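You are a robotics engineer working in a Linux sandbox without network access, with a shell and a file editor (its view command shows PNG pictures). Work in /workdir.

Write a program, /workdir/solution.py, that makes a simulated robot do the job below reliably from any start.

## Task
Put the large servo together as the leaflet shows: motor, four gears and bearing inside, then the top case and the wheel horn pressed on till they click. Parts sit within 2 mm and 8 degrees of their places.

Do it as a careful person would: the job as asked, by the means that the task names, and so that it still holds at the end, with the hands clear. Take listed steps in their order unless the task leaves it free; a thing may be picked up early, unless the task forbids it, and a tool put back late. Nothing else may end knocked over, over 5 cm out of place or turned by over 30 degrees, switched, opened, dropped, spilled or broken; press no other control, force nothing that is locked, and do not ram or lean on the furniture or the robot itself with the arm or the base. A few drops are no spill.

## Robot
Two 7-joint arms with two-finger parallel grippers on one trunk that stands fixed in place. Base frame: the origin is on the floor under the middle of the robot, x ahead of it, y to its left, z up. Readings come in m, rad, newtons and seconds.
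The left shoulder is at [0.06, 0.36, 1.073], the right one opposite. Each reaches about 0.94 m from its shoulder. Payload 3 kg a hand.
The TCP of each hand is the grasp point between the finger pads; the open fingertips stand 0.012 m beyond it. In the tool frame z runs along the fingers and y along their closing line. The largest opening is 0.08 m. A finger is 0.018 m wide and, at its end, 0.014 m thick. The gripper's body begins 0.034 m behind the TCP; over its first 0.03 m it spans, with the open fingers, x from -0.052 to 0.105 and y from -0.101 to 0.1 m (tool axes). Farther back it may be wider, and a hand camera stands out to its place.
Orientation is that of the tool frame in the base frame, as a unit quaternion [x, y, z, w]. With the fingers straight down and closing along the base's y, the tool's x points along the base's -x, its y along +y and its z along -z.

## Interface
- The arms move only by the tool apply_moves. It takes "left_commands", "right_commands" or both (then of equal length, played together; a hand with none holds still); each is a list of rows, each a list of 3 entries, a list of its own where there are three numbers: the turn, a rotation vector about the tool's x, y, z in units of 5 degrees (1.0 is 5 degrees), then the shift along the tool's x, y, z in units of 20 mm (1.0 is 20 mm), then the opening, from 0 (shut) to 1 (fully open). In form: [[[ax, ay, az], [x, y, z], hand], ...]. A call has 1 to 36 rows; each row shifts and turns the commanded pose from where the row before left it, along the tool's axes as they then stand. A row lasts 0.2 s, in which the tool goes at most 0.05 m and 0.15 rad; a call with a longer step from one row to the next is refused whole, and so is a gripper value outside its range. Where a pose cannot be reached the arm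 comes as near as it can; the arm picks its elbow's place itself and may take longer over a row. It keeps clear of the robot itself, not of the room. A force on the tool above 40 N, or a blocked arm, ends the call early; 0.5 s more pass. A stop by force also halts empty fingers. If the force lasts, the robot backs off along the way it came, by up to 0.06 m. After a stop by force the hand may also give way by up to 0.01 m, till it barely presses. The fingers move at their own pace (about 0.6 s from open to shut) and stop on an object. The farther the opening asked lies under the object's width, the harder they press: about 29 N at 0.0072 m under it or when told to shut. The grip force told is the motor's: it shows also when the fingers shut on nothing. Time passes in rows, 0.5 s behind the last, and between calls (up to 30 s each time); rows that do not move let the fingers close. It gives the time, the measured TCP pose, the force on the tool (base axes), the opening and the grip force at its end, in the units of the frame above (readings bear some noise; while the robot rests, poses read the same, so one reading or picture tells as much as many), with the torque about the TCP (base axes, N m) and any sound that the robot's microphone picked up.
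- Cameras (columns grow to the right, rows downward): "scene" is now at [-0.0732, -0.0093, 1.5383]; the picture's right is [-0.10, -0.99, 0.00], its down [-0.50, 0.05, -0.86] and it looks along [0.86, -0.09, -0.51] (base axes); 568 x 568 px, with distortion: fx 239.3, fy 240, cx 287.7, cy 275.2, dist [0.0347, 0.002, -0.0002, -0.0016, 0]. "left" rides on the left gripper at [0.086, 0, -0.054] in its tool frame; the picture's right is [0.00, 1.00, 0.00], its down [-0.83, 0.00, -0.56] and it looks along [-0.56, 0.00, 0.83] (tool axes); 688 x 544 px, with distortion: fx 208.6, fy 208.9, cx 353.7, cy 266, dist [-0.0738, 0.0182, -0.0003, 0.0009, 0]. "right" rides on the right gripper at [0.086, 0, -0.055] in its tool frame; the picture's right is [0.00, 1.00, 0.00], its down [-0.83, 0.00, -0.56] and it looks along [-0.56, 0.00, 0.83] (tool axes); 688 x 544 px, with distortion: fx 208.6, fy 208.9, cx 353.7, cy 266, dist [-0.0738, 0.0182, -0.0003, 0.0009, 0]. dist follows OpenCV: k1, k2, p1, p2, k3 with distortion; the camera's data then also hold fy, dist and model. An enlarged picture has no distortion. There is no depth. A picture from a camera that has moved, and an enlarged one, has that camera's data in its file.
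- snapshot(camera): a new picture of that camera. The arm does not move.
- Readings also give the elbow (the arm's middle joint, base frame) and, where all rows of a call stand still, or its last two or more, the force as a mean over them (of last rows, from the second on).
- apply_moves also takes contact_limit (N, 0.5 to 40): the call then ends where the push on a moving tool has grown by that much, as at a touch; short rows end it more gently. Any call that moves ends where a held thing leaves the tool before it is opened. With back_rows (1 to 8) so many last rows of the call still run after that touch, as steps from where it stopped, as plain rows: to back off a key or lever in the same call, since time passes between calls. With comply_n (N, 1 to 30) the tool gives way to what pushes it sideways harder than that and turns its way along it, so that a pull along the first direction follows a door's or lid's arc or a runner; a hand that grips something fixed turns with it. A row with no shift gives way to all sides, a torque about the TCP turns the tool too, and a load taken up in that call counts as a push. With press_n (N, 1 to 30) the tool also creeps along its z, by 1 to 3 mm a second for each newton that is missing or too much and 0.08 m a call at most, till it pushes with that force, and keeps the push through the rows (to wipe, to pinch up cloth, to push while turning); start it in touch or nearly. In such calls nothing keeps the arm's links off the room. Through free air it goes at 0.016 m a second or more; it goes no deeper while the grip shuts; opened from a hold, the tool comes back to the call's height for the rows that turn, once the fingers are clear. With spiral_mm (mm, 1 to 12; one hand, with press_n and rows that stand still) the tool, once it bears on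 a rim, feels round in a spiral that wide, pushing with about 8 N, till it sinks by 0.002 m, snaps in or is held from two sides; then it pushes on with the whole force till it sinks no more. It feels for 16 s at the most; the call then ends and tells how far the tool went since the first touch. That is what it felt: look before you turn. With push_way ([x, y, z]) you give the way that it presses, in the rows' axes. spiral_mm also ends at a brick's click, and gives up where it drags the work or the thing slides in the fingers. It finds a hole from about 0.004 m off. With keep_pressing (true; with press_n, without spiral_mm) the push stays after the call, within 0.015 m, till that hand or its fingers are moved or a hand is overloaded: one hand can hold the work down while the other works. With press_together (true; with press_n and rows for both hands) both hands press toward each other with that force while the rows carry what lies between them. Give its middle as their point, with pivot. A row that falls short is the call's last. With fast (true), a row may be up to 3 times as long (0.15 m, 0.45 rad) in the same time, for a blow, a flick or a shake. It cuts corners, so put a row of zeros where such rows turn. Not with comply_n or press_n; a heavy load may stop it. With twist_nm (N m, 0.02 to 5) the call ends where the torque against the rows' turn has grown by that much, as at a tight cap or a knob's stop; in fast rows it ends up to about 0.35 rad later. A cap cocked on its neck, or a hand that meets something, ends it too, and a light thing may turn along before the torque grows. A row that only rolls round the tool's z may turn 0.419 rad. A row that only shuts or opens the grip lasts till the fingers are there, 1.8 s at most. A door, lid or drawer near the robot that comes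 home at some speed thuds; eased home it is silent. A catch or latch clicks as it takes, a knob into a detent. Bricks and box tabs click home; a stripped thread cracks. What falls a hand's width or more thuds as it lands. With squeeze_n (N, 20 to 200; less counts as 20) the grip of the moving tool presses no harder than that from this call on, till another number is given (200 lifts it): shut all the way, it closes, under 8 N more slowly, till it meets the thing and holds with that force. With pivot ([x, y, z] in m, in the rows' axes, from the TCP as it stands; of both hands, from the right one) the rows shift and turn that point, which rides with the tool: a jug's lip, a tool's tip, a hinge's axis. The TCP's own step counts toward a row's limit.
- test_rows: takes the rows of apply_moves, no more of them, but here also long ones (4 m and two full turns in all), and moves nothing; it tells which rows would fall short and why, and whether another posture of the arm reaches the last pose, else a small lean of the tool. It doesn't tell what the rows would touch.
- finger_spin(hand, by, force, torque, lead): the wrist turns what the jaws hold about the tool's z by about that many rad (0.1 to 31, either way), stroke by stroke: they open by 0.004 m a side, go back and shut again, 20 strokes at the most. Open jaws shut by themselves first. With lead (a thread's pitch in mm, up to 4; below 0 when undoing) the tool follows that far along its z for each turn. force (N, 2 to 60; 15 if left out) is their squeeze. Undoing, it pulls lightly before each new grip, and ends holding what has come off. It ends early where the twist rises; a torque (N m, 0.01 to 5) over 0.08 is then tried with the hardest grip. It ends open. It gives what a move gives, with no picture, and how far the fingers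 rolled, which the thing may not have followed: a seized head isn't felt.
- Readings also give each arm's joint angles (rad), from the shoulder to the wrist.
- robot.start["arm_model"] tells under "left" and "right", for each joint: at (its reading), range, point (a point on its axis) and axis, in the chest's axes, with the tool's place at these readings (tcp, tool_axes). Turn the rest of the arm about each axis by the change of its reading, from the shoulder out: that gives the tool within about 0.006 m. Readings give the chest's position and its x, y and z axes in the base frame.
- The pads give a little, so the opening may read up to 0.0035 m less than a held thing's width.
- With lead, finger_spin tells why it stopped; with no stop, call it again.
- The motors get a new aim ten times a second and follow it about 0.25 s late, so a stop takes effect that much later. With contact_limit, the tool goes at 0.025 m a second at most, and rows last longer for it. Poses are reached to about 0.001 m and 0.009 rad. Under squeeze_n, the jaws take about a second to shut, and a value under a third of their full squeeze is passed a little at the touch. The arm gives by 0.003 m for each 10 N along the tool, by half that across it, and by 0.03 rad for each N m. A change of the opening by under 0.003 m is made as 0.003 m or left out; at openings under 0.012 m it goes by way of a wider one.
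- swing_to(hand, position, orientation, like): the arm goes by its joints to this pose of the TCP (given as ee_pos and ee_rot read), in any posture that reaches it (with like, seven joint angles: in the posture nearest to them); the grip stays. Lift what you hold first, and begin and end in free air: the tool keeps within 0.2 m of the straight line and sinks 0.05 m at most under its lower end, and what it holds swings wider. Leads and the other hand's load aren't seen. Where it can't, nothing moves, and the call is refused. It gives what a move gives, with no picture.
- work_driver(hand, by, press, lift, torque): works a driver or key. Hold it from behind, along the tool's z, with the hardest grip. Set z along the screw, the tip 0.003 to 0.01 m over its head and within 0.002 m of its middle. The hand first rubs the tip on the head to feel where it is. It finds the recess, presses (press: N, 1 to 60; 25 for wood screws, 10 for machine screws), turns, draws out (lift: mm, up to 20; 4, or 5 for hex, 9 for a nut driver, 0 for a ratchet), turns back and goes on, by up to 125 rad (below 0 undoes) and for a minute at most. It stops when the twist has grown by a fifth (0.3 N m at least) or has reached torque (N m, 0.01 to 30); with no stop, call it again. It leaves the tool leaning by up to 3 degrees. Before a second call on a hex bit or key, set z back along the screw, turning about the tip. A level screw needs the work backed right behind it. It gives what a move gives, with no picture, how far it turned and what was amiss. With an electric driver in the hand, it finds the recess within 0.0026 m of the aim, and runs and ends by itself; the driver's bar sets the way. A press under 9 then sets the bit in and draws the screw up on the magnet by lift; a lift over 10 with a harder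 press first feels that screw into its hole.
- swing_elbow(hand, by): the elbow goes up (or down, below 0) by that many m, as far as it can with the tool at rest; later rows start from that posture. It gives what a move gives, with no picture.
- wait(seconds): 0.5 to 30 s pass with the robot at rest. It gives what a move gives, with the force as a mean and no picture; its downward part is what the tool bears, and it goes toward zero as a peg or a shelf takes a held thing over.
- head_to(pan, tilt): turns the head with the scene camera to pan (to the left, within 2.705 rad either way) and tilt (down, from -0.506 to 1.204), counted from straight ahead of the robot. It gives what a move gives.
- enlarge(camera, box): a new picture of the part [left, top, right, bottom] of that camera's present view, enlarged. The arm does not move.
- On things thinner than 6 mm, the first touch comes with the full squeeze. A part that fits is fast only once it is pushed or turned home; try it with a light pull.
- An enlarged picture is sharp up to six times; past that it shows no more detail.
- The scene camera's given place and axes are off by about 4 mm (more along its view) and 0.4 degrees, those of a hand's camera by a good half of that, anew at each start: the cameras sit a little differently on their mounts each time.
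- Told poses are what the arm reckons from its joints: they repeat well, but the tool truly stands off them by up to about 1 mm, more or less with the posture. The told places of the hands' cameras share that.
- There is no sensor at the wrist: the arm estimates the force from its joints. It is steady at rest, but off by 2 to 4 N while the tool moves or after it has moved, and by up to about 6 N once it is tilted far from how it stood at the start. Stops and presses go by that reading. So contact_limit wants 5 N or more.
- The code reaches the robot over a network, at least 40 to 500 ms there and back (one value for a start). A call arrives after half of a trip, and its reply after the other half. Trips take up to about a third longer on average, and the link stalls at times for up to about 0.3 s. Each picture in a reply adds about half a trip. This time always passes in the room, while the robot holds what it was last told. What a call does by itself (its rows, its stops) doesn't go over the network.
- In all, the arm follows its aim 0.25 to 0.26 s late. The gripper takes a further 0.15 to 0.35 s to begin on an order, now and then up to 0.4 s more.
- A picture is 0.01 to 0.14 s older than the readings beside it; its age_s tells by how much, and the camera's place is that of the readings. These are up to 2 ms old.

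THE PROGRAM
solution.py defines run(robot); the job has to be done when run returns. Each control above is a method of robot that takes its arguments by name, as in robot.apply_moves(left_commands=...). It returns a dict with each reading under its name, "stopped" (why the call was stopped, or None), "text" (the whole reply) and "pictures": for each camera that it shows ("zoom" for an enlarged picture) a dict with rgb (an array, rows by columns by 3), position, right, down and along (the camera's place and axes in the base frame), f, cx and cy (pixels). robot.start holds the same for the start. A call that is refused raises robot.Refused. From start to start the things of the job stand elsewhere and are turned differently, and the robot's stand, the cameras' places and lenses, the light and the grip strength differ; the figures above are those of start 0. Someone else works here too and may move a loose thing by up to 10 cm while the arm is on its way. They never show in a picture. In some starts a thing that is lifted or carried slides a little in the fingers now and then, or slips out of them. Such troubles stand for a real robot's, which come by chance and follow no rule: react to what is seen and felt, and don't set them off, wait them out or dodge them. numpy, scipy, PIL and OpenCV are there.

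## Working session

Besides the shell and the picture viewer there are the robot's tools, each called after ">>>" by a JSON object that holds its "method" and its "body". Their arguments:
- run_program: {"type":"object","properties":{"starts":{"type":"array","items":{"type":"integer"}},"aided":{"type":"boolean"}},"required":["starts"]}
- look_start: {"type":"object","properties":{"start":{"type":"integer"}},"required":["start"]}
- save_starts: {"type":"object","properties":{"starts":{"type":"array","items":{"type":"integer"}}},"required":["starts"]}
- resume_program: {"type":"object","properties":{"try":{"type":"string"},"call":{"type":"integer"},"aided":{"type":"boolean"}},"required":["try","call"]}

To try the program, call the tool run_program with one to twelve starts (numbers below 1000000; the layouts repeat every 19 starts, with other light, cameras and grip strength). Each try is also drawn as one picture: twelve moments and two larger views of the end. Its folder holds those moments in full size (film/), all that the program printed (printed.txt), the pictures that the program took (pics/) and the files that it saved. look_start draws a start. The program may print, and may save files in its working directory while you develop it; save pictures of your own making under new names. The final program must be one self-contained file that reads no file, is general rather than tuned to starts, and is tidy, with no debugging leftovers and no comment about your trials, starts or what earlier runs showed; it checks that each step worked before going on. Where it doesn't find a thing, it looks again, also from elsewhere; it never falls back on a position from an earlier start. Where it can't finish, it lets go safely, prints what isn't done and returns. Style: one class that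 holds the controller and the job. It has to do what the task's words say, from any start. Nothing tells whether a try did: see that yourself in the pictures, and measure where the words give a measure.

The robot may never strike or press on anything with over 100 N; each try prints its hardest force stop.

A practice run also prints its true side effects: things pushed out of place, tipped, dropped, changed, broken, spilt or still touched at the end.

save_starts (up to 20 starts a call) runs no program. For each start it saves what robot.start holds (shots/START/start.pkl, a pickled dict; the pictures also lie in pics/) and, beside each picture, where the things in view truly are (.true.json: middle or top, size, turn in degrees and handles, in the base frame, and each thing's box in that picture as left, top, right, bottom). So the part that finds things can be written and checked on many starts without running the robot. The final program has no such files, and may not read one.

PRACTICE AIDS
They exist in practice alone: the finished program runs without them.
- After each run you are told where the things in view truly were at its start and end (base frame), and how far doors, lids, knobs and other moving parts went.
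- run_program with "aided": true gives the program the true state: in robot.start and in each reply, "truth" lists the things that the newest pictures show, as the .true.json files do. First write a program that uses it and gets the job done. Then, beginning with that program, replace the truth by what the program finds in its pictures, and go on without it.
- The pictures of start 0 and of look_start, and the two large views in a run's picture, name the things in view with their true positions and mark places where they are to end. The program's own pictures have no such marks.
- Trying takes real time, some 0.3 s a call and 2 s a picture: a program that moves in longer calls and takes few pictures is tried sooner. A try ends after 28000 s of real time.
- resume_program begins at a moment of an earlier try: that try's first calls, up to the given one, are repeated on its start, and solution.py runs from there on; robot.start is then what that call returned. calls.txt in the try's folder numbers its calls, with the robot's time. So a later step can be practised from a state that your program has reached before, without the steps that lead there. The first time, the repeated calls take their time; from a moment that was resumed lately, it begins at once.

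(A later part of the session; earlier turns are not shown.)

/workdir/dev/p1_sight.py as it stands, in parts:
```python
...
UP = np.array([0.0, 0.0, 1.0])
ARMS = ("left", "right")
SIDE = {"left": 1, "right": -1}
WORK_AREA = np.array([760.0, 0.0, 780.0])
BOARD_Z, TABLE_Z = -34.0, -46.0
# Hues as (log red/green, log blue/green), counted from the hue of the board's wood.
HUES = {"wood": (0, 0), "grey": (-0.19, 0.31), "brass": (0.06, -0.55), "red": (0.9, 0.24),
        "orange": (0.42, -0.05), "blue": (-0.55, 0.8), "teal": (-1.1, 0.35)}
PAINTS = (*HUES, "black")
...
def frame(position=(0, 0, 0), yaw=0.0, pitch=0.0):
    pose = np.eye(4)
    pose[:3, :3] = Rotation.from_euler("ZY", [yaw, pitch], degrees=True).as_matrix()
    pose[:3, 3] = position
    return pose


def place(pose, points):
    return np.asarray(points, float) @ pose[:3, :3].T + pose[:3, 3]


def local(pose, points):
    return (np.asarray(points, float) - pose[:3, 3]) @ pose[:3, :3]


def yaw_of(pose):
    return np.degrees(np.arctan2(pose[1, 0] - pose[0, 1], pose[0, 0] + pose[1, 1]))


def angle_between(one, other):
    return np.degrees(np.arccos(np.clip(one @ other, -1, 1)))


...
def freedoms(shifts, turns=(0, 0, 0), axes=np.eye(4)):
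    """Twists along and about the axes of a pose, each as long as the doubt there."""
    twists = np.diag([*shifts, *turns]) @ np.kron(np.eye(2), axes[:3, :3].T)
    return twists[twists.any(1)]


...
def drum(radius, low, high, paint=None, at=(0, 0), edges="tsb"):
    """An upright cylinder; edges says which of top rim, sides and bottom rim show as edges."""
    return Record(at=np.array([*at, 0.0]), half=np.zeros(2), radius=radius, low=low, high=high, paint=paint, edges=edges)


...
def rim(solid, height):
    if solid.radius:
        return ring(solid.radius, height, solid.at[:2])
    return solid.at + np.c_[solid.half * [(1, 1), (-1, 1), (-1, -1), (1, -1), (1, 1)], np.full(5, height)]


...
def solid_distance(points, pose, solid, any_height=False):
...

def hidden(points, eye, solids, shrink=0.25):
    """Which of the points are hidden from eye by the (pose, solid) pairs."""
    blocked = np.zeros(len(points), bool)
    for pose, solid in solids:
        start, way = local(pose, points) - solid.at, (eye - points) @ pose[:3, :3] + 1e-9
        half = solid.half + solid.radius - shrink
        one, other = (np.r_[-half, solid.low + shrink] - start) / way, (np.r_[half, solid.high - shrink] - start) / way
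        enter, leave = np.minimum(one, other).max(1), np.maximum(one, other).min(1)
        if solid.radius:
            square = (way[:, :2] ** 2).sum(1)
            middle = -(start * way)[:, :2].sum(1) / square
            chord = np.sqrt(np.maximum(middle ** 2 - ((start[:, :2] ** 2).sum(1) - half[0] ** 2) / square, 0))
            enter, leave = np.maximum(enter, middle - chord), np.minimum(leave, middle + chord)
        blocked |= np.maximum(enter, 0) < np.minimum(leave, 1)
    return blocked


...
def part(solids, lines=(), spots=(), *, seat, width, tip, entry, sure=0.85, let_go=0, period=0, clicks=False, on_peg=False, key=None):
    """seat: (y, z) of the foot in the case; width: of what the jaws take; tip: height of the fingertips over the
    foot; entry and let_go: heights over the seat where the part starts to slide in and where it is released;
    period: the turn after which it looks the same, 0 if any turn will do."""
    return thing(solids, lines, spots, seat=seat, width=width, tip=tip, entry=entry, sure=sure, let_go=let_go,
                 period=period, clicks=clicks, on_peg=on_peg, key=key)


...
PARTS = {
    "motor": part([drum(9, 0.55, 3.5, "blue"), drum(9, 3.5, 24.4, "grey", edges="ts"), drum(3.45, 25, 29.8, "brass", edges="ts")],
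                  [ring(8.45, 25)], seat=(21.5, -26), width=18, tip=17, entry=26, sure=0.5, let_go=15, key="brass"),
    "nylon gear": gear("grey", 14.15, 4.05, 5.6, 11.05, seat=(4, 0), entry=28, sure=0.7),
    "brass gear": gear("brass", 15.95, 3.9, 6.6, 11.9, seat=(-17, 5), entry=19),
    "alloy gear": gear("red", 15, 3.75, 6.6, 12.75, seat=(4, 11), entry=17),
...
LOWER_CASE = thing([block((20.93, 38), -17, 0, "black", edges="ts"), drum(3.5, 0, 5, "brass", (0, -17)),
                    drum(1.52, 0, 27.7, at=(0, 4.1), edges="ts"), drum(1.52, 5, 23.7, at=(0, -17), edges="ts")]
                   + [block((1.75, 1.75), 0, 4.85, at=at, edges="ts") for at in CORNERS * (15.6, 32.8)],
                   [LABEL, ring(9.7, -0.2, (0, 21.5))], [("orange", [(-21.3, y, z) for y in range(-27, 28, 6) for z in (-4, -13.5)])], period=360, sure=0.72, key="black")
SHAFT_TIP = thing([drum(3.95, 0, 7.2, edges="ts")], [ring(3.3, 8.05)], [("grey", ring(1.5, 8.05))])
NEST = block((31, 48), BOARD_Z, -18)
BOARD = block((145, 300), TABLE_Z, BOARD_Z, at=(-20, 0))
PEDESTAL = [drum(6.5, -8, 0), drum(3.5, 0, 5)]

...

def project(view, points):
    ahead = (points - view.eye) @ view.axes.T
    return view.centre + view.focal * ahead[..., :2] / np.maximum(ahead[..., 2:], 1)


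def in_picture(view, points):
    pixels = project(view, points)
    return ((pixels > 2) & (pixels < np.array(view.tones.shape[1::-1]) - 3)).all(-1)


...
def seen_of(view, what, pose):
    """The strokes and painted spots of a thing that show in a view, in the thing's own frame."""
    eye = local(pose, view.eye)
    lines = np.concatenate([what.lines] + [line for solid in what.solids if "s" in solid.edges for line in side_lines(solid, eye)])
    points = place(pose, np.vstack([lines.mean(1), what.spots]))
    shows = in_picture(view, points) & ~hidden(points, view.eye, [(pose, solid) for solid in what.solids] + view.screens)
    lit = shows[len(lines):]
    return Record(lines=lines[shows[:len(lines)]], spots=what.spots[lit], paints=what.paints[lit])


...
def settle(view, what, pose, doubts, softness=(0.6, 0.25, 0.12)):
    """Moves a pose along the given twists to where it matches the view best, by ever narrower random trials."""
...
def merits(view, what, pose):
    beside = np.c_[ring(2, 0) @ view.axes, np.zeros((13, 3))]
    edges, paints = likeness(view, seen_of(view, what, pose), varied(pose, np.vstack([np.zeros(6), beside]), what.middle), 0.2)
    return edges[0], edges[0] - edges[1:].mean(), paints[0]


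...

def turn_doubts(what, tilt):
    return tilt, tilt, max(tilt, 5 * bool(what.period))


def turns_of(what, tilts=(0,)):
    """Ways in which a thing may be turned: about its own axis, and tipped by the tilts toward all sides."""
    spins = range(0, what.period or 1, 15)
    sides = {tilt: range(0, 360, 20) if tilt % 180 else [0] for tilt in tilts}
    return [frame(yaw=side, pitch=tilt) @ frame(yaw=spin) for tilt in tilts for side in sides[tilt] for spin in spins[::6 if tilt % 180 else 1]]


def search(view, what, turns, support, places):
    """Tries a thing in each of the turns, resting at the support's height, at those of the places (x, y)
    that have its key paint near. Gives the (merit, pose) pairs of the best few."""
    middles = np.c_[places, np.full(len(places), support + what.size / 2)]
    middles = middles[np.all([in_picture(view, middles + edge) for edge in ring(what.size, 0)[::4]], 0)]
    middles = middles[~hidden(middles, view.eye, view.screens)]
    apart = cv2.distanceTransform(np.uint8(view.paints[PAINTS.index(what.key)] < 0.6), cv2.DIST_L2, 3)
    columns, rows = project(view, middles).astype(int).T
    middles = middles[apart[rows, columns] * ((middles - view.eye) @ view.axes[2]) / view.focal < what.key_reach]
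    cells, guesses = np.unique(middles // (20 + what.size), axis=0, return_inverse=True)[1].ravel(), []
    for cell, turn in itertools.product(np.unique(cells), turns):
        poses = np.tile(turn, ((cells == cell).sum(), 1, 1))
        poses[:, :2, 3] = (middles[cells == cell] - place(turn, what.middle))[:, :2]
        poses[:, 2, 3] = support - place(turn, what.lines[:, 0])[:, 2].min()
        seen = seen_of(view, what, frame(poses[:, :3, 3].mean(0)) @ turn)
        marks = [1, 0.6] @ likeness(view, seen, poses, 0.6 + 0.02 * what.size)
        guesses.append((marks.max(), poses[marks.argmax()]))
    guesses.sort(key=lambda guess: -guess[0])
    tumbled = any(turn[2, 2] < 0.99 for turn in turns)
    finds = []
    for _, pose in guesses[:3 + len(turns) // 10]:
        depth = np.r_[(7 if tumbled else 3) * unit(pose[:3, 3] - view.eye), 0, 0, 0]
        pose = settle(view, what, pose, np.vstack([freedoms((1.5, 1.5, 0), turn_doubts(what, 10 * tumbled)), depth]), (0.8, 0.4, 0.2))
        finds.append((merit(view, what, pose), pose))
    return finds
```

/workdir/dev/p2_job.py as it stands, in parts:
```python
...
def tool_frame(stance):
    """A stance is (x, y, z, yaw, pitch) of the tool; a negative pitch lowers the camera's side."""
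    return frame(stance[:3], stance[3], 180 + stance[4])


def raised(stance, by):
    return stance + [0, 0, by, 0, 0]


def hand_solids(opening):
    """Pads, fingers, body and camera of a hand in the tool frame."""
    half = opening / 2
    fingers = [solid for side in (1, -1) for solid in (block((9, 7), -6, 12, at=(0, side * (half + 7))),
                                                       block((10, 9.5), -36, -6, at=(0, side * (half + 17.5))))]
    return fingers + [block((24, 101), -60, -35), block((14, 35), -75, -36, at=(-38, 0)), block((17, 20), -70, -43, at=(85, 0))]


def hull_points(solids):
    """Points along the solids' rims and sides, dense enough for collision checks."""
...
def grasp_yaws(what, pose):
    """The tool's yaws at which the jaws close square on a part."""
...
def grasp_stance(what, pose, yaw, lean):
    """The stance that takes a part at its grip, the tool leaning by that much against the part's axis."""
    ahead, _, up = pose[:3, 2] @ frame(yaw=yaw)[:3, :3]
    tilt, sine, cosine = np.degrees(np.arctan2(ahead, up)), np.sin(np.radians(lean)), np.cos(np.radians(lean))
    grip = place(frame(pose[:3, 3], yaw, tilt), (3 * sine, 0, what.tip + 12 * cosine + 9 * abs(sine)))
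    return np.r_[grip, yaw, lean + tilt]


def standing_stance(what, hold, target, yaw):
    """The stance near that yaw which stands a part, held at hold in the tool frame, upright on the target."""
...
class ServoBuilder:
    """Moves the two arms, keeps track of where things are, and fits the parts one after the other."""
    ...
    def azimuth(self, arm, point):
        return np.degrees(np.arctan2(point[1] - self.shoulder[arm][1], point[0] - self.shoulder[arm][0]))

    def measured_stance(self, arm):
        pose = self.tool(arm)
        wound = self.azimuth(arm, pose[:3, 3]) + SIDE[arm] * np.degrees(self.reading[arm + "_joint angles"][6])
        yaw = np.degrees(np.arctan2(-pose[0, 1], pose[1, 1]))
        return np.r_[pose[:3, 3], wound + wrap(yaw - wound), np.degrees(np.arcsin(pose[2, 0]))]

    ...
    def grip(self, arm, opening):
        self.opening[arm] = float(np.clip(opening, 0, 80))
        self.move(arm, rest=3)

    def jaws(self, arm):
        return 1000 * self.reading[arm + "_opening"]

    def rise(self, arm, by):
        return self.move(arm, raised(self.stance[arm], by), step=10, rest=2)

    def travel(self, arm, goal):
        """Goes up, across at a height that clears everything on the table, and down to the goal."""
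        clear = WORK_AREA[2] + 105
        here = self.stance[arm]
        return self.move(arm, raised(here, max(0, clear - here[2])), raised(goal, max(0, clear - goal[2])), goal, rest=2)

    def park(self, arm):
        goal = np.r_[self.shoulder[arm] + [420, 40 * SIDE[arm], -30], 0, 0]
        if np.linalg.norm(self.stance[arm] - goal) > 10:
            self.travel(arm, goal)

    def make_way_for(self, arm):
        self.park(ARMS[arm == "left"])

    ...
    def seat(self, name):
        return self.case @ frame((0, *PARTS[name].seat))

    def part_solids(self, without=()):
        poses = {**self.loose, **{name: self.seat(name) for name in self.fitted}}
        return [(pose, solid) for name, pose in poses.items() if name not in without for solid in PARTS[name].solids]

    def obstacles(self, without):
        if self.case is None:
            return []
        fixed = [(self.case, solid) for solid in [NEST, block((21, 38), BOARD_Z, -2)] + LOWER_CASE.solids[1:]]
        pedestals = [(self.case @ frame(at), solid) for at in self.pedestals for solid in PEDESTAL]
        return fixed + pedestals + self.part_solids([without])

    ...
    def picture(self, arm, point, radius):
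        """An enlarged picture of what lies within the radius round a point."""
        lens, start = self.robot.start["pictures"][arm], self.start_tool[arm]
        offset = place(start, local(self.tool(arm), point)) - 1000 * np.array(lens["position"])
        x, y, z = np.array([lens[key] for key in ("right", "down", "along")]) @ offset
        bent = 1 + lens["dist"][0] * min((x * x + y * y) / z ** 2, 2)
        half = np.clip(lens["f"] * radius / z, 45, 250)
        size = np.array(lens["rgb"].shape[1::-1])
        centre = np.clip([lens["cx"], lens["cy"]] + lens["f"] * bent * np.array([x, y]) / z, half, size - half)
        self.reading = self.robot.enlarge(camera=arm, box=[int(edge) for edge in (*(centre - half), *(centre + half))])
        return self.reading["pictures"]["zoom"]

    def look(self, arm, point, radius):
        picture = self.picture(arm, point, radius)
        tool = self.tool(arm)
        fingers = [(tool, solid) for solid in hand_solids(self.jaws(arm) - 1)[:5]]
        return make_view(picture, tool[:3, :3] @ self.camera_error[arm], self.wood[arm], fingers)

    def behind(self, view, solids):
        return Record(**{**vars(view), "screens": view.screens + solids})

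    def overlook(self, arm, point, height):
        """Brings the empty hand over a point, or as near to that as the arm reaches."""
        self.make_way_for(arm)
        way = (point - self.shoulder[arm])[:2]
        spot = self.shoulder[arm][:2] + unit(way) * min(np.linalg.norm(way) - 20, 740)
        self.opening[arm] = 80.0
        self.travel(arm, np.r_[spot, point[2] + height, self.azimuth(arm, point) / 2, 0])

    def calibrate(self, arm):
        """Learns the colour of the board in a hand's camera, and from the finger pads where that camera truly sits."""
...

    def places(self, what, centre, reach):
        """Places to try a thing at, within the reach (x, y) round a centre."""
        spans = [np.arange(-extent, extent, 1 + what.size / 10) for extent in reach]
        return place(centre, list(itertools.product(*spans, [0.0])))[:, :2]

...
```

```bash
cd /workdir/dev; python - <<'EOF'
s=open('p1_sight.py').read()
s=s.replace('''def search(view, what, turns, support, places):
    """Tries a thing in each of the turns, resting at the support's height, at those of the places (x, y)
    that have its key paint near. Gives the (merit, pose) pairs of the best few."""''','''def search(view, what, turns, support, slack, places):
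    """Tries a thing in each of the turns, resting at the support's height give or take the slack, at those of
    the places (x, y) that have its key paint near. Gives the (merit, pose) pairs of the best few."""''')
s=s.replace("np.r_[(7 if tumbled else 3) * unit","np.r_[slack * unit")
s=s.replace("def hidden(points, eye, solids, shrink=0.25):","def hidden(points, eye, solids, grow):").replace('''by the (pose, solid) pairs."""
    blocked''','''by the (pose, solid) pairs, each grown by so much."""
    blocked''').replace("solid.radius - shrink","solid.radius + grow").replace("solid.low + shrink","solid.low - grow").replace("solid.high - shrink","solid.high + grow")
s=s.replace("    shows = in_picture(view, points) & ~hidden(points, view.eye, [(pose, solid) for solid in what.solids] + view.screens)\n","    covered = hidden(points, view.eye, [(pose, solid) for solid in what.solids], -0.25) | hidden(points, view.eye, view.screens, 0.7)\n    shows = in_picture(view, points) & ~covered\n")
s=s.replace("~hidden(middles, view.eye, view.screens)]","~hidden(middles, view.eye, view.screens, 2.0)]")
s=s.replace('''def turn_doubts(''','''def best_of(finds):
    return max(finds, key=lambda find: find[0], default=(0.0, None))


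def turn_doubts(''')
open('p1_sight.py','w').write(s)
s=open('p2_job.py').read()
i=s.index("    def places(self")
s=s[:i]+'''    def sight_case(self, arm, doubt):
        """Measures anew where the case stands. False if it does not show near its last place."""
        closed = "top case" in self.fitted
        what = PARTS["top case"] if closed else LOWER_CASE
        view = self.look(arm, place(self.case, what.middle), 52)
        view = behind(view, [(self.case, NEST)] + self.part_solids(["top case"] * closed))
        for spread in (doubt, 8):
            pose = settle(view, what, self.case, freedoms((spread, spread, 1), (0, 0, spread / 2)), softness_for(spread))
            if merit(view, what, pose) > what.sure:
                self.case = pose
                return True
        return False

    def sight_loose(self, arm, name):
        """Measures anew where a loose part stands. False if it does not show near its last place."""
        what, pose = PARTS[name], self.loose[name]
        view = behind(self.look(arm, place(pose, what.middle), 1.3 * what.size + 10), self.obstacles(name))
        tumbled = angle_between(pose[:3, 2], UP) > 0.1
        pose = settle(view, what, pose, freedoms((2.5, 2.5, 1.5), turn_doubts(what, 3 * tumbled)), softness_for(2.5))
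        if merit(view, what, pose) < what.sure:
            return False
        self.loose[name] = pose
        return True

    def sight_held(self, doubt):
        """Measures how the part sits between the fingers. Gives the view, or None if the part is not made out."""
        arm, what = self.held.arm, PARTS[self.held.name]
        view = self.look(arm, place(self.tool(arm) @ self.held.pose, what.middle), 1.2 * what.size + 12)
        tool = self.tool(arm)
        for spread in (doubt, 7):
            doubts = np.vstack([freedoms((spread, 0.4, spread), (0, 2 * spread, 0), tool), freedoms((0, 0, 0), (0, 0, 1.5 * bool(what.period)))])
            pose = settle(view, what, tool @ self.held.pose, doubts, softness_for(spread))
            if merit(view, what, pose) > what.sure:
                self.held.pose = np.linalg.inv(tool) @ pose
                return view
        return None

    def sight_seated(self, arm, name):
        """How high over its seat a released part sits, or None if it is not there."""
        what = PARTS[name]
        self.loose[name] = self.seat(name)
        self.sight_case(arm, 1.5)
        del self.loose[name]
        view = behind(self.look(arm, place(self.seat(name), what.middle), 1.3 * what.size + 10), self.obstacles(name))
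        for spread in (1, 6):
            pose = settle(view, what, self.seat(name), freedoms((0.3, 0.3, spread), (0, 0, 1.0 * bool(what.period))), softness_for(spread))
            x, y, z = local(self.seat(name), pose[:3, 3])
            if merit(view, what, pose) > what.sure and np.hypot(x, y) < 1.8:
                return z
        return None

    def find_case(self, view):
        places = grid(LOWER_CASE, frame(WORK_AREA), (170, 300))
        quality, pose = best_of(search(view, LOWER_CASE, turns_of(LOWER_CASE), WORK_AREA[2] - 10, 4, places))
        return pose if quality > LOWER_CASE.sure else None

    def survey(self):
        """Calibrates both cameras, finds the lower case, and then the parts on the board round it."""
        views = []
        for arm in ARMS:
            self.overlook(arm, WORK_AREA + [-40, 130 * SIDE[arm], 0], 200)
            self.calibrate(arm)
            views += [self.look(arm, WORK_AREA + [-10, along * SIDE[arm], -20], 165) for along in (60, 230)]
            if self.case is None:
                self.case = self.find_case(views[-2])
        for along in (0, 150, -150):
            if self.case is None:
                self.overlook(arm, WORK_AREA + [0, along, 0], 160)
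                self.case = self.find_case(self.look(arm, WORK_AREA + [0, along, 0], 150))
        if self.case is None:
            raise RuntimeError("the lower case was not found")
        self.overlook(arm, self.case[:3, 3], 100)
        self.sight_case(arm, 3)
        for name in ("top case", "alloy gear", "horn", "brass gear", "output gear", "nylon gear", "motor", "bearing"):
            what = PARTS[name]
            places = grid(what, self.case @ frame(BOARD.at), BOARD.half + 8)
            support = self.case[2, 3] + BOARD_Z + PEDESTAL_HEIGHT * what.on_peg
            quality, pose = best_of(find for view in views
                                    for find in search(behind(view, self.obstacles(name)), what, turns_of(what), support, 0.7, places))
            if quality > what.sure:
                self.loose[name] = pose
                if what.on_peg:
                    self.pedestals.append(np.r_[local(self.case, pose[:3, 3])[:2], BOARD_Z + PEDESTAL_HEIGHT])

    def inspect(self, name, point):
        """Looks from close by whether a part lies round a point, however it is turned."""
        what, arm = PARTS[name], ARMS[int(point[1] < 0)]
        point = np.r_[point[:2], self.case[2, 3] + BOARD_Z + 10]
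        self.overlook(arm, point, 95)
        view = behind(self.look(arm, point, 1.3 * what.size + 35), self.obstacles(name))
        places = grid(what, frame(point), (35, 35))
        for support in self.case[2, 3] + np.array([BOARD_Z, BOARD_Z + 15, TABLE_Z, 0]):
            standing = best_of(search(view, what, turns_of(what), support, 6, places))
            tumbled = best_of(search(view, what, turns_of(what, range(20, 181, 20)), support, 6, places))
            quality, pose = standing if standing[0] > tumbled[0] - 0.04 else tumbled
            if quality > what.sure:
                self.loose[name] = pose
                return True
        return False

    def seek(self, name):
        """Looks for a part where it last was, then round there, then all over the board and the table beside it."""
        what = PARTS[name]
        last = [self.last_seen.pop(name)] if name in self.last_seen else []
        if last and self.inspect(name, last[0]):
            return
        for centre in last + [place(self.case, (x, y, 0)) for x in (-70, 40) for y in (0, 170, -170, 320, -320)]:
            centre = np.r_[centre[:2], self.case[2, 3] + BOARD_Z]
            arm = ARMS[int(centre[1] < 0)]
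            self.overlook(arm, centre, 170)
            view = behind(self.look(arm, centre, 140), self.obstacles(name))
            places = grid(what, frame(centre), (130, 150))
            finds = [find for tilts in ((0, 180), (45, 100)) for find in search(view, what, turns_of(what, tilts), centre[2], 6, places)]
            for _ in range(2):
                quality, pose = best_of(finds)
                if quality < 0.85 * what.sure:
                    break
                if self.inspect(name, place(pose, what.middle)):
                    return
                finds = [find for find in finds if np.linalg.norm(find[1][:2, 3] - pose[:2, 3]) > 30]
        raise RuntimeError(f"the {name} was not found")

    def lose_sight_of(self, name, pose):
        self.loose.pop(name, None)
        self.last_seen[name] = place(pose, PARTS[name].middle)

    # ------------------------------------------------------------ planning

    def stretch(self, arm, stance):
        """The distance from shoulder to wrist at a stance."""
        reach = stance[:3] - self.shoulder[arm]
        along = reach @ tool_frame(stance)[:3, 2]
        return np.hypot(np.sqrt(reach @ reach - along ** 2) - 88, along - 207)

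    def floor_gap(self, points):
        return min(solid_distance(points, self.case, BOARD).min(), local(self.case, points)[:, 2].min() - TABLE_Z)

    def stance_cost(self, arm, stance, hand, solids):
        """Infinite where the arm cannot reach or the hand touches something; high where it comes near to that."""
        twist = SIDE[arm] * (stance[3] - self.azimuth(arm, stance))
        stretch = max(self.stretch(arm, stance), self.stretch(arm, raised(stance, 60)))
        if stretch > 712 or not -195 < twist < 100:
            return np.inf
        points = place(tool_frame(stance), hand)
        points = points[points[:, 2] < max(self.case[2, 3] + 70, points[:, 2].min() + 1)]
        gap = min(solid_distance(points, pose, solid).min() for pose, solid in solids)
        if gap < 1.5 or self.floor_gap(points) < 1:
            return np.inf
        overhang = abs(local(self.case, points)[:, 1]).max() - BOARD.half[1] - 10
        return 0.5 * max(0, stretch - 690) + 2 * max(0, 6 - gap) + 0.08 * max(0, overhang) + 0.02 * abs(twist)

    def pick_stance(self, name, pose, yaw, lean):
        """The grasp stance, lifted a little where the fingertips would touch the board."""
        stance = grasp_stance(PARTS[name], pose, yaw, lean)
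        tips = [(x, side * (PARTS[name].width / 2 + y), z) for x in (-9, 9) for y in (0, 22) for z in (-6, 12) for side in (1, -1)]
        return raised(stance, np.clip(1.2 - self.floor_gap(place(tool_frame(stance), tips)), 0, 8))

    def plan(self, name, source, target, let_go=0.0):
        """The cheapest way to take a part at the source and stand it on the target; None if there is none."""
        what, solids, best = PARTS[name], self.obstacles(name), None
        opened, loosened = (hull_points(hand_solids(what.width + gap)) for gap in (16, 6))
        for lean, arm in itertools.product((-8, -14, -20, -27, -34, -42, 20, 28, 36, 44), ARMS):
            lean_cost = 0.2 * abs(lean) + 5 * (lean > 0)
            if best and lean_cost > best.cost:
                continue
            picks = [self.pick_stance(name, source, yaw, lean) for yaw in grasp_yaws(what, source)]
            pick_costs = np.array([self.stance_cost(arm, pick, opened, solids) for pick in picks])
            for index in np.argsort(pick_costs)[:3 if what.period else 1]:
                if np.isinf(pick_costs[index]):
                    break
                pick = picks[index]
                hold = np.linalg.inv(tool_frame(pick)) @ source
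                for yaw in pick[3] + np.arange(-360, 361, what.period or 10):
                    put = standing_stance(what, hold, target, yaw)
                    cost = lean_cost + pick_costs[index] + self.stance_cost(arm, raised(put, let_go), loosened, solids) + 0.01 * abs(put[3] - pick[3])
                    if cost < (best.cost if best else np.inf):
                        best = Record(cost=cost, arm=arm, lean=lean, pick=pick, put=put, target=target, final=True)
        return best

    def free_spots(self, name, near):
        """Places on the board with room for a part and the fingers, the handiest first."""
        spots = place(self.case, [(x, y, BOARD_Z) for x in range(-130, 61, 30) for y in range(-240, 241, 40)])
        room = np.min([solid_distance(spots, pose, solid, any_height=True) for pose, solid in self.obstacles(name)], 0)
        spots = spots[room > PARTS[name].size + 27]
        return sorted(spots, key=lambda spot: np.linalg.norm(spot - near) + np.linalg.norm(spot - self.case[:3, 3]) + spot[0])

    def plan_by_way_of_board(self, name):
        """A move to a place on the board from which the part is easy to fit."""
        what, source = PARTS[name], self.loose[name]
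        for spot in self.free_spots(name, source[:3, 3])[:20]:
            for yaw in (-45, 0, -90) if what.period == 360 else (0,):
                target = frame(spot, yaw_of(self.case) + yaw)
                onward = self.plan(name, target, self.seat(name), what.let_go)
                plan = onward and onward.cost < 18 and self.plan(name, source, target)
                if plan:
                    plan.final = False
                    return plan
        return None

    def carry_path(self, goal):
        """Stances from here to over the goal, rising as soon as something on the way asks for it."""
        here, what = self.stance[self.held.arm], PARTS[self.held.name]
        points = np.vstack([hull_points(hand_solids(what.width)), place(self.held.pose, hull_points(what.solids))])
        path = np.linspace(here, goal, int(max(np.linalg.norm(goal[:2] - here[:2]) / 12, np.linalg.norm(goal[3:] - here[3:]) / 5)) + 2)
        path[:, 2] = here[2]
        needs = []
        for stance in path:
            world = place(tool_frame(stance), points)
            floor = np.full(len(world), self.case[2, 3] + BOARD_Z)
            for pose, solid in self.obstacles(self.held.name):
                near = solid_distance(world, pose, solid, any_height=True) < 12
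                floor[near] = np.maximum(floor[near], place(pose, rim(solid, solid.high))[:, 2].max())
            needs.append((floor + CARRY_GAP - world[:, 2]).max())
        needs = np.maximum.accumulate([0] + needs + needs[-1:])
        path[:, 2] += needs[2:]
        path[-1, 2] = max(path[-1, 2], goal[2])
        return path

    # ------------------------------------------------------------ handling

    def pick(self, name, plan):
        """Takes a loose part. False if it was not where and how the plan had it."""
        arm, what, planned, stance = plan.arm, PARTS[name], self.loose[name], plan.pick
        self.make_way_for(arm)
        self.opening[arm] = what.width + 16
        if not self.travel(arm, raised(stance, 45)):
            return False
        for height in (10, 0):
            if not self.sight_loose(arm, name):
                self.lose_sight_of(name, planned)
                return False
            pose = self.loose[name]
            if np.linalg.norm(pose[:3, 3] - planned[:3, 3]) > 6:
                return False
            yaws = grasp_yaws(what, pose)
            stance = self.pick_stance(name, pose, yaws[abs(yaws - stance[3]).argmin()], plan.lean)
            self.move(arm, raised(stance, height), step=8, rest=2, contact_limit=8)
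            if self.tool(arm)[2, 3] > stance[2] + height + 2.5:
                self.lose_sight_of(name, pose)
                return False
        hold = np.linalg.inv(self.tool(arm)) @ pose
        self.grip(arm, 0)
        if not what.width - 4 < self.jaws(arm) < what.width + 2:
            self.grip(arm, what.width + 16)
            self.lose_sight_of(name, pose)
            return False
        self.held = Record(arm=arm, name=name, pose=hold, jaws=self.jaws(arm))
        del self.loose[name]
        return True

    def move_load(self, *stances, **options):
        """Moves with the part in hand. False if it is no longer between the fingers."""
        arm, name = self.held.arm, self.held.name
        self.move(arm, *stances, **options)
        if "left the tool" in str(self.reading["stopped"]) or self.jaws(arm) < self.held.jaws - 3:
            self.release()
            self.reading = self.robot.wait(seconds=1.5)
        return self.held is not None

    def release(self):
        arm, name = self.held.arm, self.held.name
        self.lose_sight_of(name, self.tool(arm) @ self.held.pose)
        self.held = None
        self.grip(arm, PARTS[name].width + 6)
        self.rise(arm, 50)

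    def set_down(self, target, yaw):
        """Stands the part in hand on a free place of the board."""
        name = self.held.name
        goal = standing_stance(PARTS[name], self.held.pose, target, yaw)
        if self.move_load(*self.carry_path(goal), step=20, rest=2):
            self.sight_held(2)
            goal = standing_stance(PARTS[name], self.held.pose, target, goal[3])
            if self.move_load(raised(goal, -2), step=4, contact_limit=8):
                self.release()
                self.loose[name] = target

    def put_aside(self):
        arm = self.held.arm
        self.set_down(frame(self.free_spots(self.held.name, self.tool(arm)[:3, 3])[0], yaw_of(self.tool(arm) @ self.held.pose)), self.stance[arm][3])

    def line_up(self, doubt):
        """Measures the held part and the case; gives the stance that seats the part, or None if there is no safe one."""
        arm, name, what = self.held.arm, self.held.name, PARTS[self.held.name]
        view = self.sight_held(doubt)
        if view is None or not self.sight_case(arm, doubt):
            return None
        target = self.seat(name)
        if name in ("bearing", "horn"):
            view = behind(view, self.part_solids(["output gear"]))
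            tip = settle(view, SHAFT_TIP, self.seat("output gear") @ frame(20 * UP), freedoms((0.4, 0.4, 0)), (0.25, 0.12))
            if merit(view, SHAFT_TIP, tip) > 0.6:
                target[:2, 3] = tip[:2, 3]
        goal = standing_stance(what, self.held.pose, target, self.stance[arm][3])
        hand = place(tool_frame(raised(goal, what.let_go)), hull_points(hand_solids(what.width)))
        gap = min(solid_distance(hand, pose, solid).min() for pose, solid in self.obstacles(name))
        return goal if min(gap, self.floor_gap(hand)) > -0.5 else None

    def slide_in(self, goal):
        """Lowers the held part to its seat, making up for the arm's sideways lag. Gives how far short it stopped."""
        arm, what = self.held.arm, PARTS[self.held.name]
        aim = goal.copy()
        for height in (what.entry + 5, what.entry + 3, what.entry + 1.5):
            if not self.move_load(raised(aim, height), rest=2, contact_limit=8):
                return None
            aim[:2] += 0.8 * np.clip(goal[:2] - self.tool(arm)[:2, 3], -1.5, 1.5)
        if not self.move_load(raised(aim, what.let_go - 2), step=3, contact_limit=9):
            return None
        return self.tool(arm)[2, 3] - goal[2] - what.let_go

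    def press(self, arm):
        """Pushes down, a little harder each time, till a click is heard; then takes the load off again."""
        for _ in range(8):
            if "snap" in self.heard or not self.move(arm, raised(self.stance[arm], -2.5), rest=1):
                break
        self.move(arm, self.measured_stance(arm))

    def press_with_fingertips(self, arm, name):
        what, stance = PARTS[name], self.stance[arm].copy()
        self.grip(arm, 0)
        corner = tool_frame(stance)[:3, :3] @ (-9 * np.sign(stance[4]), 0, 12)
        stance[:3] = place(self.seat(name), (0, 4 * (name == "top case"), max(solid.high for solid in what.solids))) - corner
        self.move(arm, raised(stance, 15), step=10)
        self.move(arm, raised(stance, -2), step=3, contact_limit=8)
        self.press(arm)
        self.opening[arm] = what.width + 6
        self.rise(arm, 45)

    def insert(self, goal):
        """Carries the held part over its seat and puts it in; where it will not go in, tries again a little aside."""
        what = PARTS[self.held.name]
        if not self.move_load(*self.carry_path(goal), step=20, rest=2):
            return
        goal = self.line_up(2.5)
        for aside in ((0, 0), (0, 0), (0.8, 0), (-0.8, 0), (0, 0.8), (0, -0.8)):
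            if goal is None:
                break
            if not self.move_load(raised(goal, what.entry + 8), step=5, rest=2, contact_limit=8):
                return
            goal = self.line_up(1)
            if goal is None:
                break
            goal[:2] += aside
            short = self.slide_in(goal)
            if short is None:
                return
            if short < 3:
                if what.clicks:
                    self.press(self.held.arm)
                return self.release()
        self.put_aside()

    def is_home(self, arm, name):
        """Whether a part just let go over the case sits in its seat, and has clicked if it should."""
        height = self.sight_seated(arm, name)
        if height is not None and height < 3.5 and PARTS[name].clicks and "snap" not in self.heard:
            self.press_with_fingertips(arm, name)
            height = self.sight_seated(arm, name)
        if height is not None and abs(height) >= 1.5:
            self.loose[name] = frame(height * UP) @ self.seat(name)
        return height is not None and abs(height) < 1.5

    def fit(self, name):
        for _ in range(10):
            if name not in self.loose:
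                self.seek(name)
            plan = self.plan(name, self.loose[name], self.seat(name), PARTS[name].let_go)
            if plan is None or plan.cost > 25:
                plan = self.plan_by_way_of_board(name) or plan
            if plan is None:
                raise RuntimeError(f"the {name} cannot be taken as it lies")
            if not self.pick(name, plan):
                continue
            if not plan.final:
                self.set_down(plan.target, plan.put[3])
                continue
            self.heard = ""
            self.insert(plan.put)
            let_go_at_seat = np.linalg.norm(self.last_seen[name][:2] - self.seat(name)[:2, 3]) < 10
            if let_go_at_seat and self.is_home(plan.arm, name):
                return self.fitted.append(name)
        raise RuntimeError(f"the {name} would not go into its place")

    def build(self):
        try:
            self.survey()
            for name in PARTS:
                self.fit(name)
            print("The servo is assembled.")
        except (RuntimeError, self.robot.Refused) as trouble:
            print(f"Stopped: {trouble}. Not fitted: {', '.join(name for name in PARTS if name not in self.fitted)}.")
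            if self.held:
                self.put_aside()
        for arm in ARMS:
            self.park(arm)


def run(robot):
    ServoBuilder(robot).build()
'''
s=s.replace('''    def behind(self, view, solids):
        return Record(**{**vars(view), "screens": view.screens + solids})

''','').replace("hand_solids(self.jaws(arm) - 1)","hand_solids(self.jaws(arm))").replace("BOARD_Z, -2)]","BOARD_Z, -3)]")
s=s.replace('''for name in self.fitted}}
''','''for name in self.fitted}}
        if self.held:
            poses[self.held.name] = self.tool(self.held.arm) @ self.held.pose
''')
open('p2_job.py','w').write(s)
s=open('p1_sight.py').read()
s=s.replace('''def project(view''','''def behind(view, solids):
    return Record(**{**vars(view), "screens": view.screens + solids})


def project(view''').replace('''def best_of(''','''def softness_for(doubt):
    """How blurred a picture is matched, stage by stage."""
    return (1.2, 0.6, 0.25, 0.12)[(doubt < 2) + (doubt < 5):]


def grid(what, centre, reach):
    """Places to try a thing at, within the reach (x, y) round the centre pose."""
    spans = [np.arange(-extent, extent, 1 + what.size / 10) for extent in reach]
    return place(centre, list(itertools.product(*spans, [0.0])))[:, :2]


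def best_of(''').replace("PEDESTAL = [drum(6.5, -8, 0)","PEDESTAL = [drum(6.5, -PEDESTAL_HEIGHT, 0)").replace("BOARD_Z, TABLE_Z = -34.0, -46.0\n","BOARD_Z, TABLE_Z = -34.0, -46.0\nPEDESTAL_HEIGHT = 8.0\nCARRY_GAP = 17.0\n")
open('p1_sight.py','w').write(s)
EOF
cat > hook.py <<'EOF'

# ---- development instrumentation (not part of the final program)
import pickle, time, traceback, functools
np.set_printoptions(precision=2, suppress=True, linewidth=200)
LOG = open('log.txt', 'w'); D = Record(n=0, b=None, last=None)
def log(*a): print(f"{D.b.reading['t']:6.1f}", *a, file=LOG, flush=True)
_merit = merit
def name_of(what): return next((n for n, p in PARTS.items() if p is what), 'case' if what is LOWER_CASE else 'tip' if what is SHAFT_TIP else 'pads')
def merit(view, what, pose):
    m = _merit(view, what, pose); who = __import__('sys')._getframe(1).f_code.co_name
    if who != 'search':
        log('   ', getattr(view, 'n', 0), who, name_of(what), f'{m:.2f}', np.array(merits(view, what, pose)), pose[:3, 3], f'yaw {yaw_of(pose):.1f} tilt {angle_between(pose[:3, 2], UP):.1f}')
        pickle.dump(dict(n=getattr(view, 'n', 0), who=who, name=name_of(what), pose=pose, merit=m, screens=view.screens), D.fits); D.fits.flush()
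    return m
D.fits = open('fits.pkl', 'wb')
class Dev(ServoBuilder):
    def look(self, arm, point, radius):
        v = super().look(arm, point, radius); D.n += 1; v.n = D.n
        pic = dict(self.reading['pictures']['zoom']); pic['rgb'] = cv2.imencode('.png', pic['rgb'])[1]
        t = self.reading.get('truth'); t = t['things'] if isinstance(t, dict) else t
        pickle.dump(dict(pic=pic, corr=self.tool(arm)[:3, :3] @ self.camera_error[arm], wood=self.wood[arm], screens=v.screens, tool=self.tool(arm), arm=arm, truth=t, case=self.case, loose=dict(self.loose), fitted=list(self.fitted), pedestals=self.pedestals), open(f'v{D.n:03d}.pkl', 'wb'))
        return v
    def move(self, arm, *st, **o):
        ok = super().move(arm, *st, **o)
        if not ok: log('  stop', str(self.reading['stopped'])[:90], 'short', (np.array(st[-1][:3]) - self.tool(arm)[:3, 3]) if st else '', np.array(self.reading[arm + '_ft_force']))
        elif st and o.get('contact_limit'): log('  at', self.tool(arm)[:3, 3] - st[-1][:3], np.array(self.reading[arm + '_ft_force']))
        return ok
def traced(fn, show, loud=lambda r, a: False):
    f = getattr(Dev, fn)
    def g(self, *a, **k):
        t0 = time.process_time(); r = f(self, *a, **k); s = f"{fn} {show(self, r, a)}"
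        log(s, f'({time.process_time() - t0:.1f}s)')
        if loud(r, a): print(f"{self.reading['t']:.0f}", s[:130])
        return r
    setattr(Dev, fn, g)
pl = lambda p: p and f"{p.arm} cost {p.cost:.0f} pick {p.pick.round()} put {p.put.round()}"
pz = lambda p: p is not None and f"{p[:3, 3].round()} tilt {angle_between(p[:3, 2], UP):.0f}"
traced('survey', lambda s, r, a: f"{s.camera_error} missing {[n for n in PARTS if n not in s.loose]} " + str({n: p[:3, 3].round().tolist() for n, p in s.loose.items()}))
traced('plan_by_way_of_board', lambda s, r, a: f"{a[0]} {pl(r)}", lambda r, a: True)
traced('pick', lambda s, r, a: f"{a[0]} {r} {pl(a[1])} jaws {s.jaws(a[1].arm):.1f}", lambda r, a: not r)
traced('line_up', lambda s, r, a: f"{s.held.name} {r} hold {s.held.pose[:3, 3]}", lambda r, a: r is None)
traced('slide_in', lambda s, r, a: f"{list(PARTS)[len(s.fitted)]} short {r}", lambda r, a: r is None or r >= 3)
traced('press', lambda s, r, a: s.heard)
traced('press_with_fingertips', lambda s, r, a: f"{a[1]} {s.heard}", lambda r, a: True)
traced('sight_seated', lambda s, r, a: f"{a[1]} {r}", lambda r, a: r is None or abs(r) > 1)
traced('inspect', lambda s, r, a: f"{a[0]} {a[1].round()} {r} {pz(s.loose.get(a[0]))}", lambda r, a: True)
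traced('put_aside', lambda s, r, a: '', lambda r, a: True)
_ml = Dev.move_load
def move_load(self, *a, **k):
    n = self.held.name; r = _ml(self, *a, **k)
    if not r: log('LOST', n, self.last_seen[n]); print(f"{self.reading['t']:.0f} LOST", n, self.last_seen[n].round(), self.heard)
    return r
Dev.move_load = move_load
def run(robot):
    D.b = Dev(robot)
    try: D.b.build()
    except Exception: print(traceback.format_exc()[-700:])
EOF
cat > mk.sh <<'EOF'
#!/bin/sh
cd /workdir/dev; cat p1_sight.py p2_job.py > final.py; cat final.py "$@" > ../solution.py; python -m pyflakes final.py 2>/dev/null; python -c "import final"
EOF
chmod +x mk.sh; ./mk.sh hook.py; wc -l final.py
```

```text
978 final.py
```

>>> {"method": "run_program", "body": {"starts": [3]}}

```text
start 3: the program ran to its end; ended at 8 s after 5 calls; force stops 0; side effects: none; picture: runs/012_start3/film.png
truly, at the start (base frame, m): servo motor middle [0.83, -0.144, 0.767], turned -131.0 degrees; nylon gear middle [0.815, 0.225, 0.766], turned -90.0 degrees; brass gear middle [0.705, 0.14, 0.766], turned -90.0 degrees; alloy gear middle [0.815, 0.135, 0.767], turned -90.0 degrees; output gear middle [0.705, 0.23, 0.774], turned -90.0 degrees; ball bearing middle [0.705, -0.105, 0.764], turned -90.0 degrees; servo top case middle [0.808, -0.254, 0.77], turned -62.0 degrees; wheel horn middle [0.625, -0.23, 0.759], turned -53.0 degrees; gear grease jar middle [0.64, 0.37, 0.769], turned -90.0 degrees; canopy polish bottle middle [0.715, 0.37, 0.789], turned -90.0 degrees; bearing oil bottle middle [0.79, 0.37, 0.78], turned -90.0 degrees; folded teal t-shirt middle [0.688, -0.435, 0.771], turned -89.0 degrees; red towel middle [0.73, 0.537, 0.763], its own corners [[0.682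, 0.52, 0.745], [0.672, 0.455, 0.746], [0.792, 0.552, 0.745], [0.777, 0.639, 0.752]], 21% lying open; lower servo case middle [0.775, 0.01, 0.783], turned -90.0 degrees; servo building board middle [0.755, 0.01, 0.754], turned -90.0 degrees; folded teal t-shirt middle [0.697, -0.442, 0.75], turned -91.0 degrees
truly, at the end (base frame, m): servo motor middle [0.83, -0.144, 0.767], turned -131.0 degrees; nylon gear middle [0.815, 0.225, 0.766], turned -90.0 degrees; brass gear middle [0.705, 0.14, 0.766], turned -90.0 degrees; alloy gear middle [0.815, 0.135, 0.767], turned -90.0 degrees; output gear middle [0.705, 0.23, 0.774], turned -90.0 degrees; ball bearing middle [0.705, -0.105, 0.764], turned -90.0 degrees; servo top case middle [0.808, -0.254, 0.77], turned -62.0 degrees; wheel horn middle [0.625, -0.23, 0.759], turned -53.0 degrees; lower servo case middle [0.775, 0.01, 0.783], turned -90.0 degrees; servo building board middle [0.755, 0.01, 0.754], turned -90.0 degrees; canopy polish bottle middle [0.715, 0.37, 0.789], turned -90.0 degrees; gear grease jar middle [0.64, 0.37, 0.769], turned -90.0 degrees; bearing oil bottle middle [0.79, 0.37, 0.78], turned -90.0 degrees; folded teal t-shirt middle [0.688, -0.435, 0.771], turned -89.0 degrees; folded teal t-shirt middle [0.697, -0.442, 0.75], turned -91.0 degrees; servo leaflet middle [1.051, 0.093, 0.873], turned -100.0 degrees
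line 1034, in run
    try: D.b.build()
         ~~~~~~~~~^^
  File "solution.py", line 965, in build
    self.survey()
    ~~~~~~~~~~~^^
  File "solution.py", line 1009, in g
    t0 = time.process_time(); r = f(self, *a, **k); s = f"{fn} {show(self, r, a)}"
                                  ~^^^^^^^^^^^^^^^
  File "solution.py", line 641, in survey
    self.calibrate(arm)
    ~~~~~~~~~~~~~~^^^^^
  File "solution.py", line 572, in calibrate
    model, tool = pads(self.jaws(arm)), self.tool(arm)
                       ~~~~~~~~~^^^^^
  File "solution.py", line 500, in jaws
    return 1000 * self.reading[arm + "_opening"]
                  ~~~~~~~~~~~~^^^^^^^^^^^^^^^^^^
KeyError: 'left_opening'
```

```bash
cd /workdir/dev; cat > exp.py <<'EOF'

np.set_printoptions(precision=2, suppress=True, linewidth=200)
def run(robot):
    b = ServoBuilder(robot); arm = 'right'
    print(list(robot.enlarge(camera=arm, box=[200, 200, 300, 300]).keys()), list(robot.snapshot(camera=arm).keys())[:6])
    b.park('left')
    g = np.array([775, -20, 900, 30, -14.])
    def err():
        d = b.measured_stance(arm) - b.stance[arm]; return d
    b.move(arm, g)
    for d, o in (([0, 0, -30, 0, 0], dict(step=10)), ([0, 0, -3, 0, 0], {}), ([0.6, 0, -2, 0, 0], {}), ([0, -0.6, -2, 0, 0], dict(contact_limit=8)), ([-60, -100, 40, 50, 0], dict(step=20))):
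        g = g + d; b.move(arm, g, **o); out = [err()]
        for w in (0.5, 0.5, 2):
            b.reading = robot.wait(seconds=w); out.append(err())
        print(*out)
EOF
./mk.sh exp.py
```

```text
(no output)
```

>>> {"method": "run_program", "body": {"starts": [3], "aided": true}}

```text
start 3: the program ran to its end; ended at 36 s after 24 calls; force stops 0; side effects: none; picture: runs/013_start3/film.png
truly, at the start (base frame, m): servo motor middle [0.83, -0.144, 0.767], turned -131.0 degrees; nylon gear middle [0.815, 0.225, 0.766], turned -90.0 degrees; brass gear middle [0.705, 0.14, 0.766], turned -90.0 degrees; alloy gear middle [0.815, 0.135, 0.767], turned -90.0 degrees; output gear middle [0.705, 0.23, 0.774], turned -90.0 degrees; ball bearing middle [0.705, -0.105, 0.764], turned -90.0 degrees; servo top case middle [0.808, -0.254, 0.77], turned -62.0 degrees; wheel horn middle [0.625, -0.23, 0.759], turned -53.0 degrees; gear grease jar middle [0.64, 0.37, 0.769], turned -90.0 degrees; canopy polish bottle middle [0.715, 0.37, 0.789], turned -90.0 degrees; bearing oil bottle middle [0.79, 0.37, 0.78], turned -90.0 degrees; folded teal t-shirt middle [0.688, -0.435, 0.771], turned -89.0 degrees; red towel middle [0.73, 0.537, 0.763], its own corners [[0.682, 0.52, 0.745], [0.672, 0.455, 0.746], [0.792, 0.552, 0.745], [0.777, 0.639, 0.752]], 21% lying open; lower servo case middle [0.775, 0.01, 0.783], turned -90.0 degrees; servo building board middle [0.755, 0.01, 0.754], turned -90.0 degrees; folded teal t-shirt middle [0.697, -0.442, 0.75], turned -91.0 degrees
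truly, at the end (base frame, m): servo motor middle [0.83, -0.144, 0.767], turned -131.0 degrees; nylon gear middle [0.815, 0.225, 0.766], turned -90.0 degrees; brass gear middle [0.705, 0.14, 0.766], turned -90.0 degrees; alloy gear middle [0.815, 0.135, 0.767], turned -90.0 degrees; output gear middle [0.705, 0.23, 0.774], turned -90.0 degrees; ball bearing middle [0.705, -0.105, 0.764], turned -90.0 degrees; servo top case middle [0.808, -0.254, 0.77], turned -62.0 degrees; wheel horn middle [0.625, -0.23, 0.759], turned -53.0 degrees; lower servo case middle [0.775, 0.01, 0.783], turned -90.0 degrees; servo building board middle [0.755, 0.01, 0.754], turned -90.0 degrees; gear grease jar middle [0.64, 0.37, 0.769], turned -90.0 degrees; folded teal t-shirt middle [0.688, -0.435, 0.771], turned -89.0 degrees; canopy polish bottle middle [0.715, 0.37, 0.789], turned -90.0 degrees; folded teal t-shirt middle [0.697, -0.442, 0.75], turned -91.0 degrees; servo leaflet middle [1.051, 0.093, 0.873], turned -100.0 degrees; red towel middle [0.73, 0.537, 0.763], its own corners [[0.682, 0.52, 0.745], [0.672, 0.455, 0.746], [0.792, 0.552, 0.745], [0.777, 0.639, 0.752]], 21% lying open
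['stopped', 'text', '5.19 times; it has an f, cx and cy of its own', 'truth', 'pictures'] ['stopped', 'text', 'taken', 'truth', 'pictures']
[ 0.   -0.4  -0.3   0.01  0.07] [-0.1  -0.5  -0.2   0.01  0.07] [-0.1  -0.5  -0.2   0.01  0.07] [-0.1  -0.5  -0.2   0.01  0.07]
[ 0.1  -0.3  -0.3   0.01  0.07] [ 0.1  -0.4  -0.2   0.01  0.07] [ 0.1  -0.4  -0.2   0.01  0.07] [ 0.1  -0.4  -0.2   0.01  0.07]
[-0.8  -0.3  -0.2   0.01  0.07] [-0.8  -0.4   0.    0.01  0.07] [-0.8  -0.4  -0.1   0.01  0.07] [-0.8  -0.4  -0.1   0.01  0.07]
[0.6  0.   0.   0.01 0.07] [ 0.5   0.   -0.1   0.01  0.07] [ 0.5   0.   -0.1   0.01  0.07] [ 0.5  -0.1  -0.1   0.01  0.07]
[-0.4   0.    0.2  -0.18  0.03] [-0.3   0.2   0.   -0.33  0.11] [-0.3   0.2   0.   -0.33  0.11] [-0.3   0.2   0.   -0.33  0.11]
```

```bash
cd /workdir/dev; python - <<'EOF'
s=open('p2_job.py').read()
s=s.replace('''        lens, start = self.robot''','''        self.reading = self.robot.wait(seconds=0.5)
        lens, start = self.robot''').replace('''        self.reading = self.robot.enlarge(camera=arm, box=[int(edge) for edge in (*(centre - half), *(centre + half))])
        return self.reading["pictures"]["zoom"]''','''        return self.robot.enlarge(camera=arm, box=[int(edge) for edge in (*(centre - half), *(centre + half))])["pictures"]["zoom"]''')
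s=s.replace("step=10, rest=2)","step=10)").replace("goal, rest=2)","goal)").replace("step=8, rest=2,","step=8,").replace("step=20, rest=2)","step=20)").replace("step=5, rest=2,","step=5,")
open('p2_job.py','w').write(s)
s=open('hook.py').read()
s=s.replace("    def look(self","    def picture(self, *a):\n        D.last = super().picture(*a); return D.last\n    def look(self").replace("dict(self.reading['pictures']['zoom'])","dict(D.last)")
open('hook.py','w').write(s)
EOF
./mk.sh hook.py
```

```text
(no output)
```

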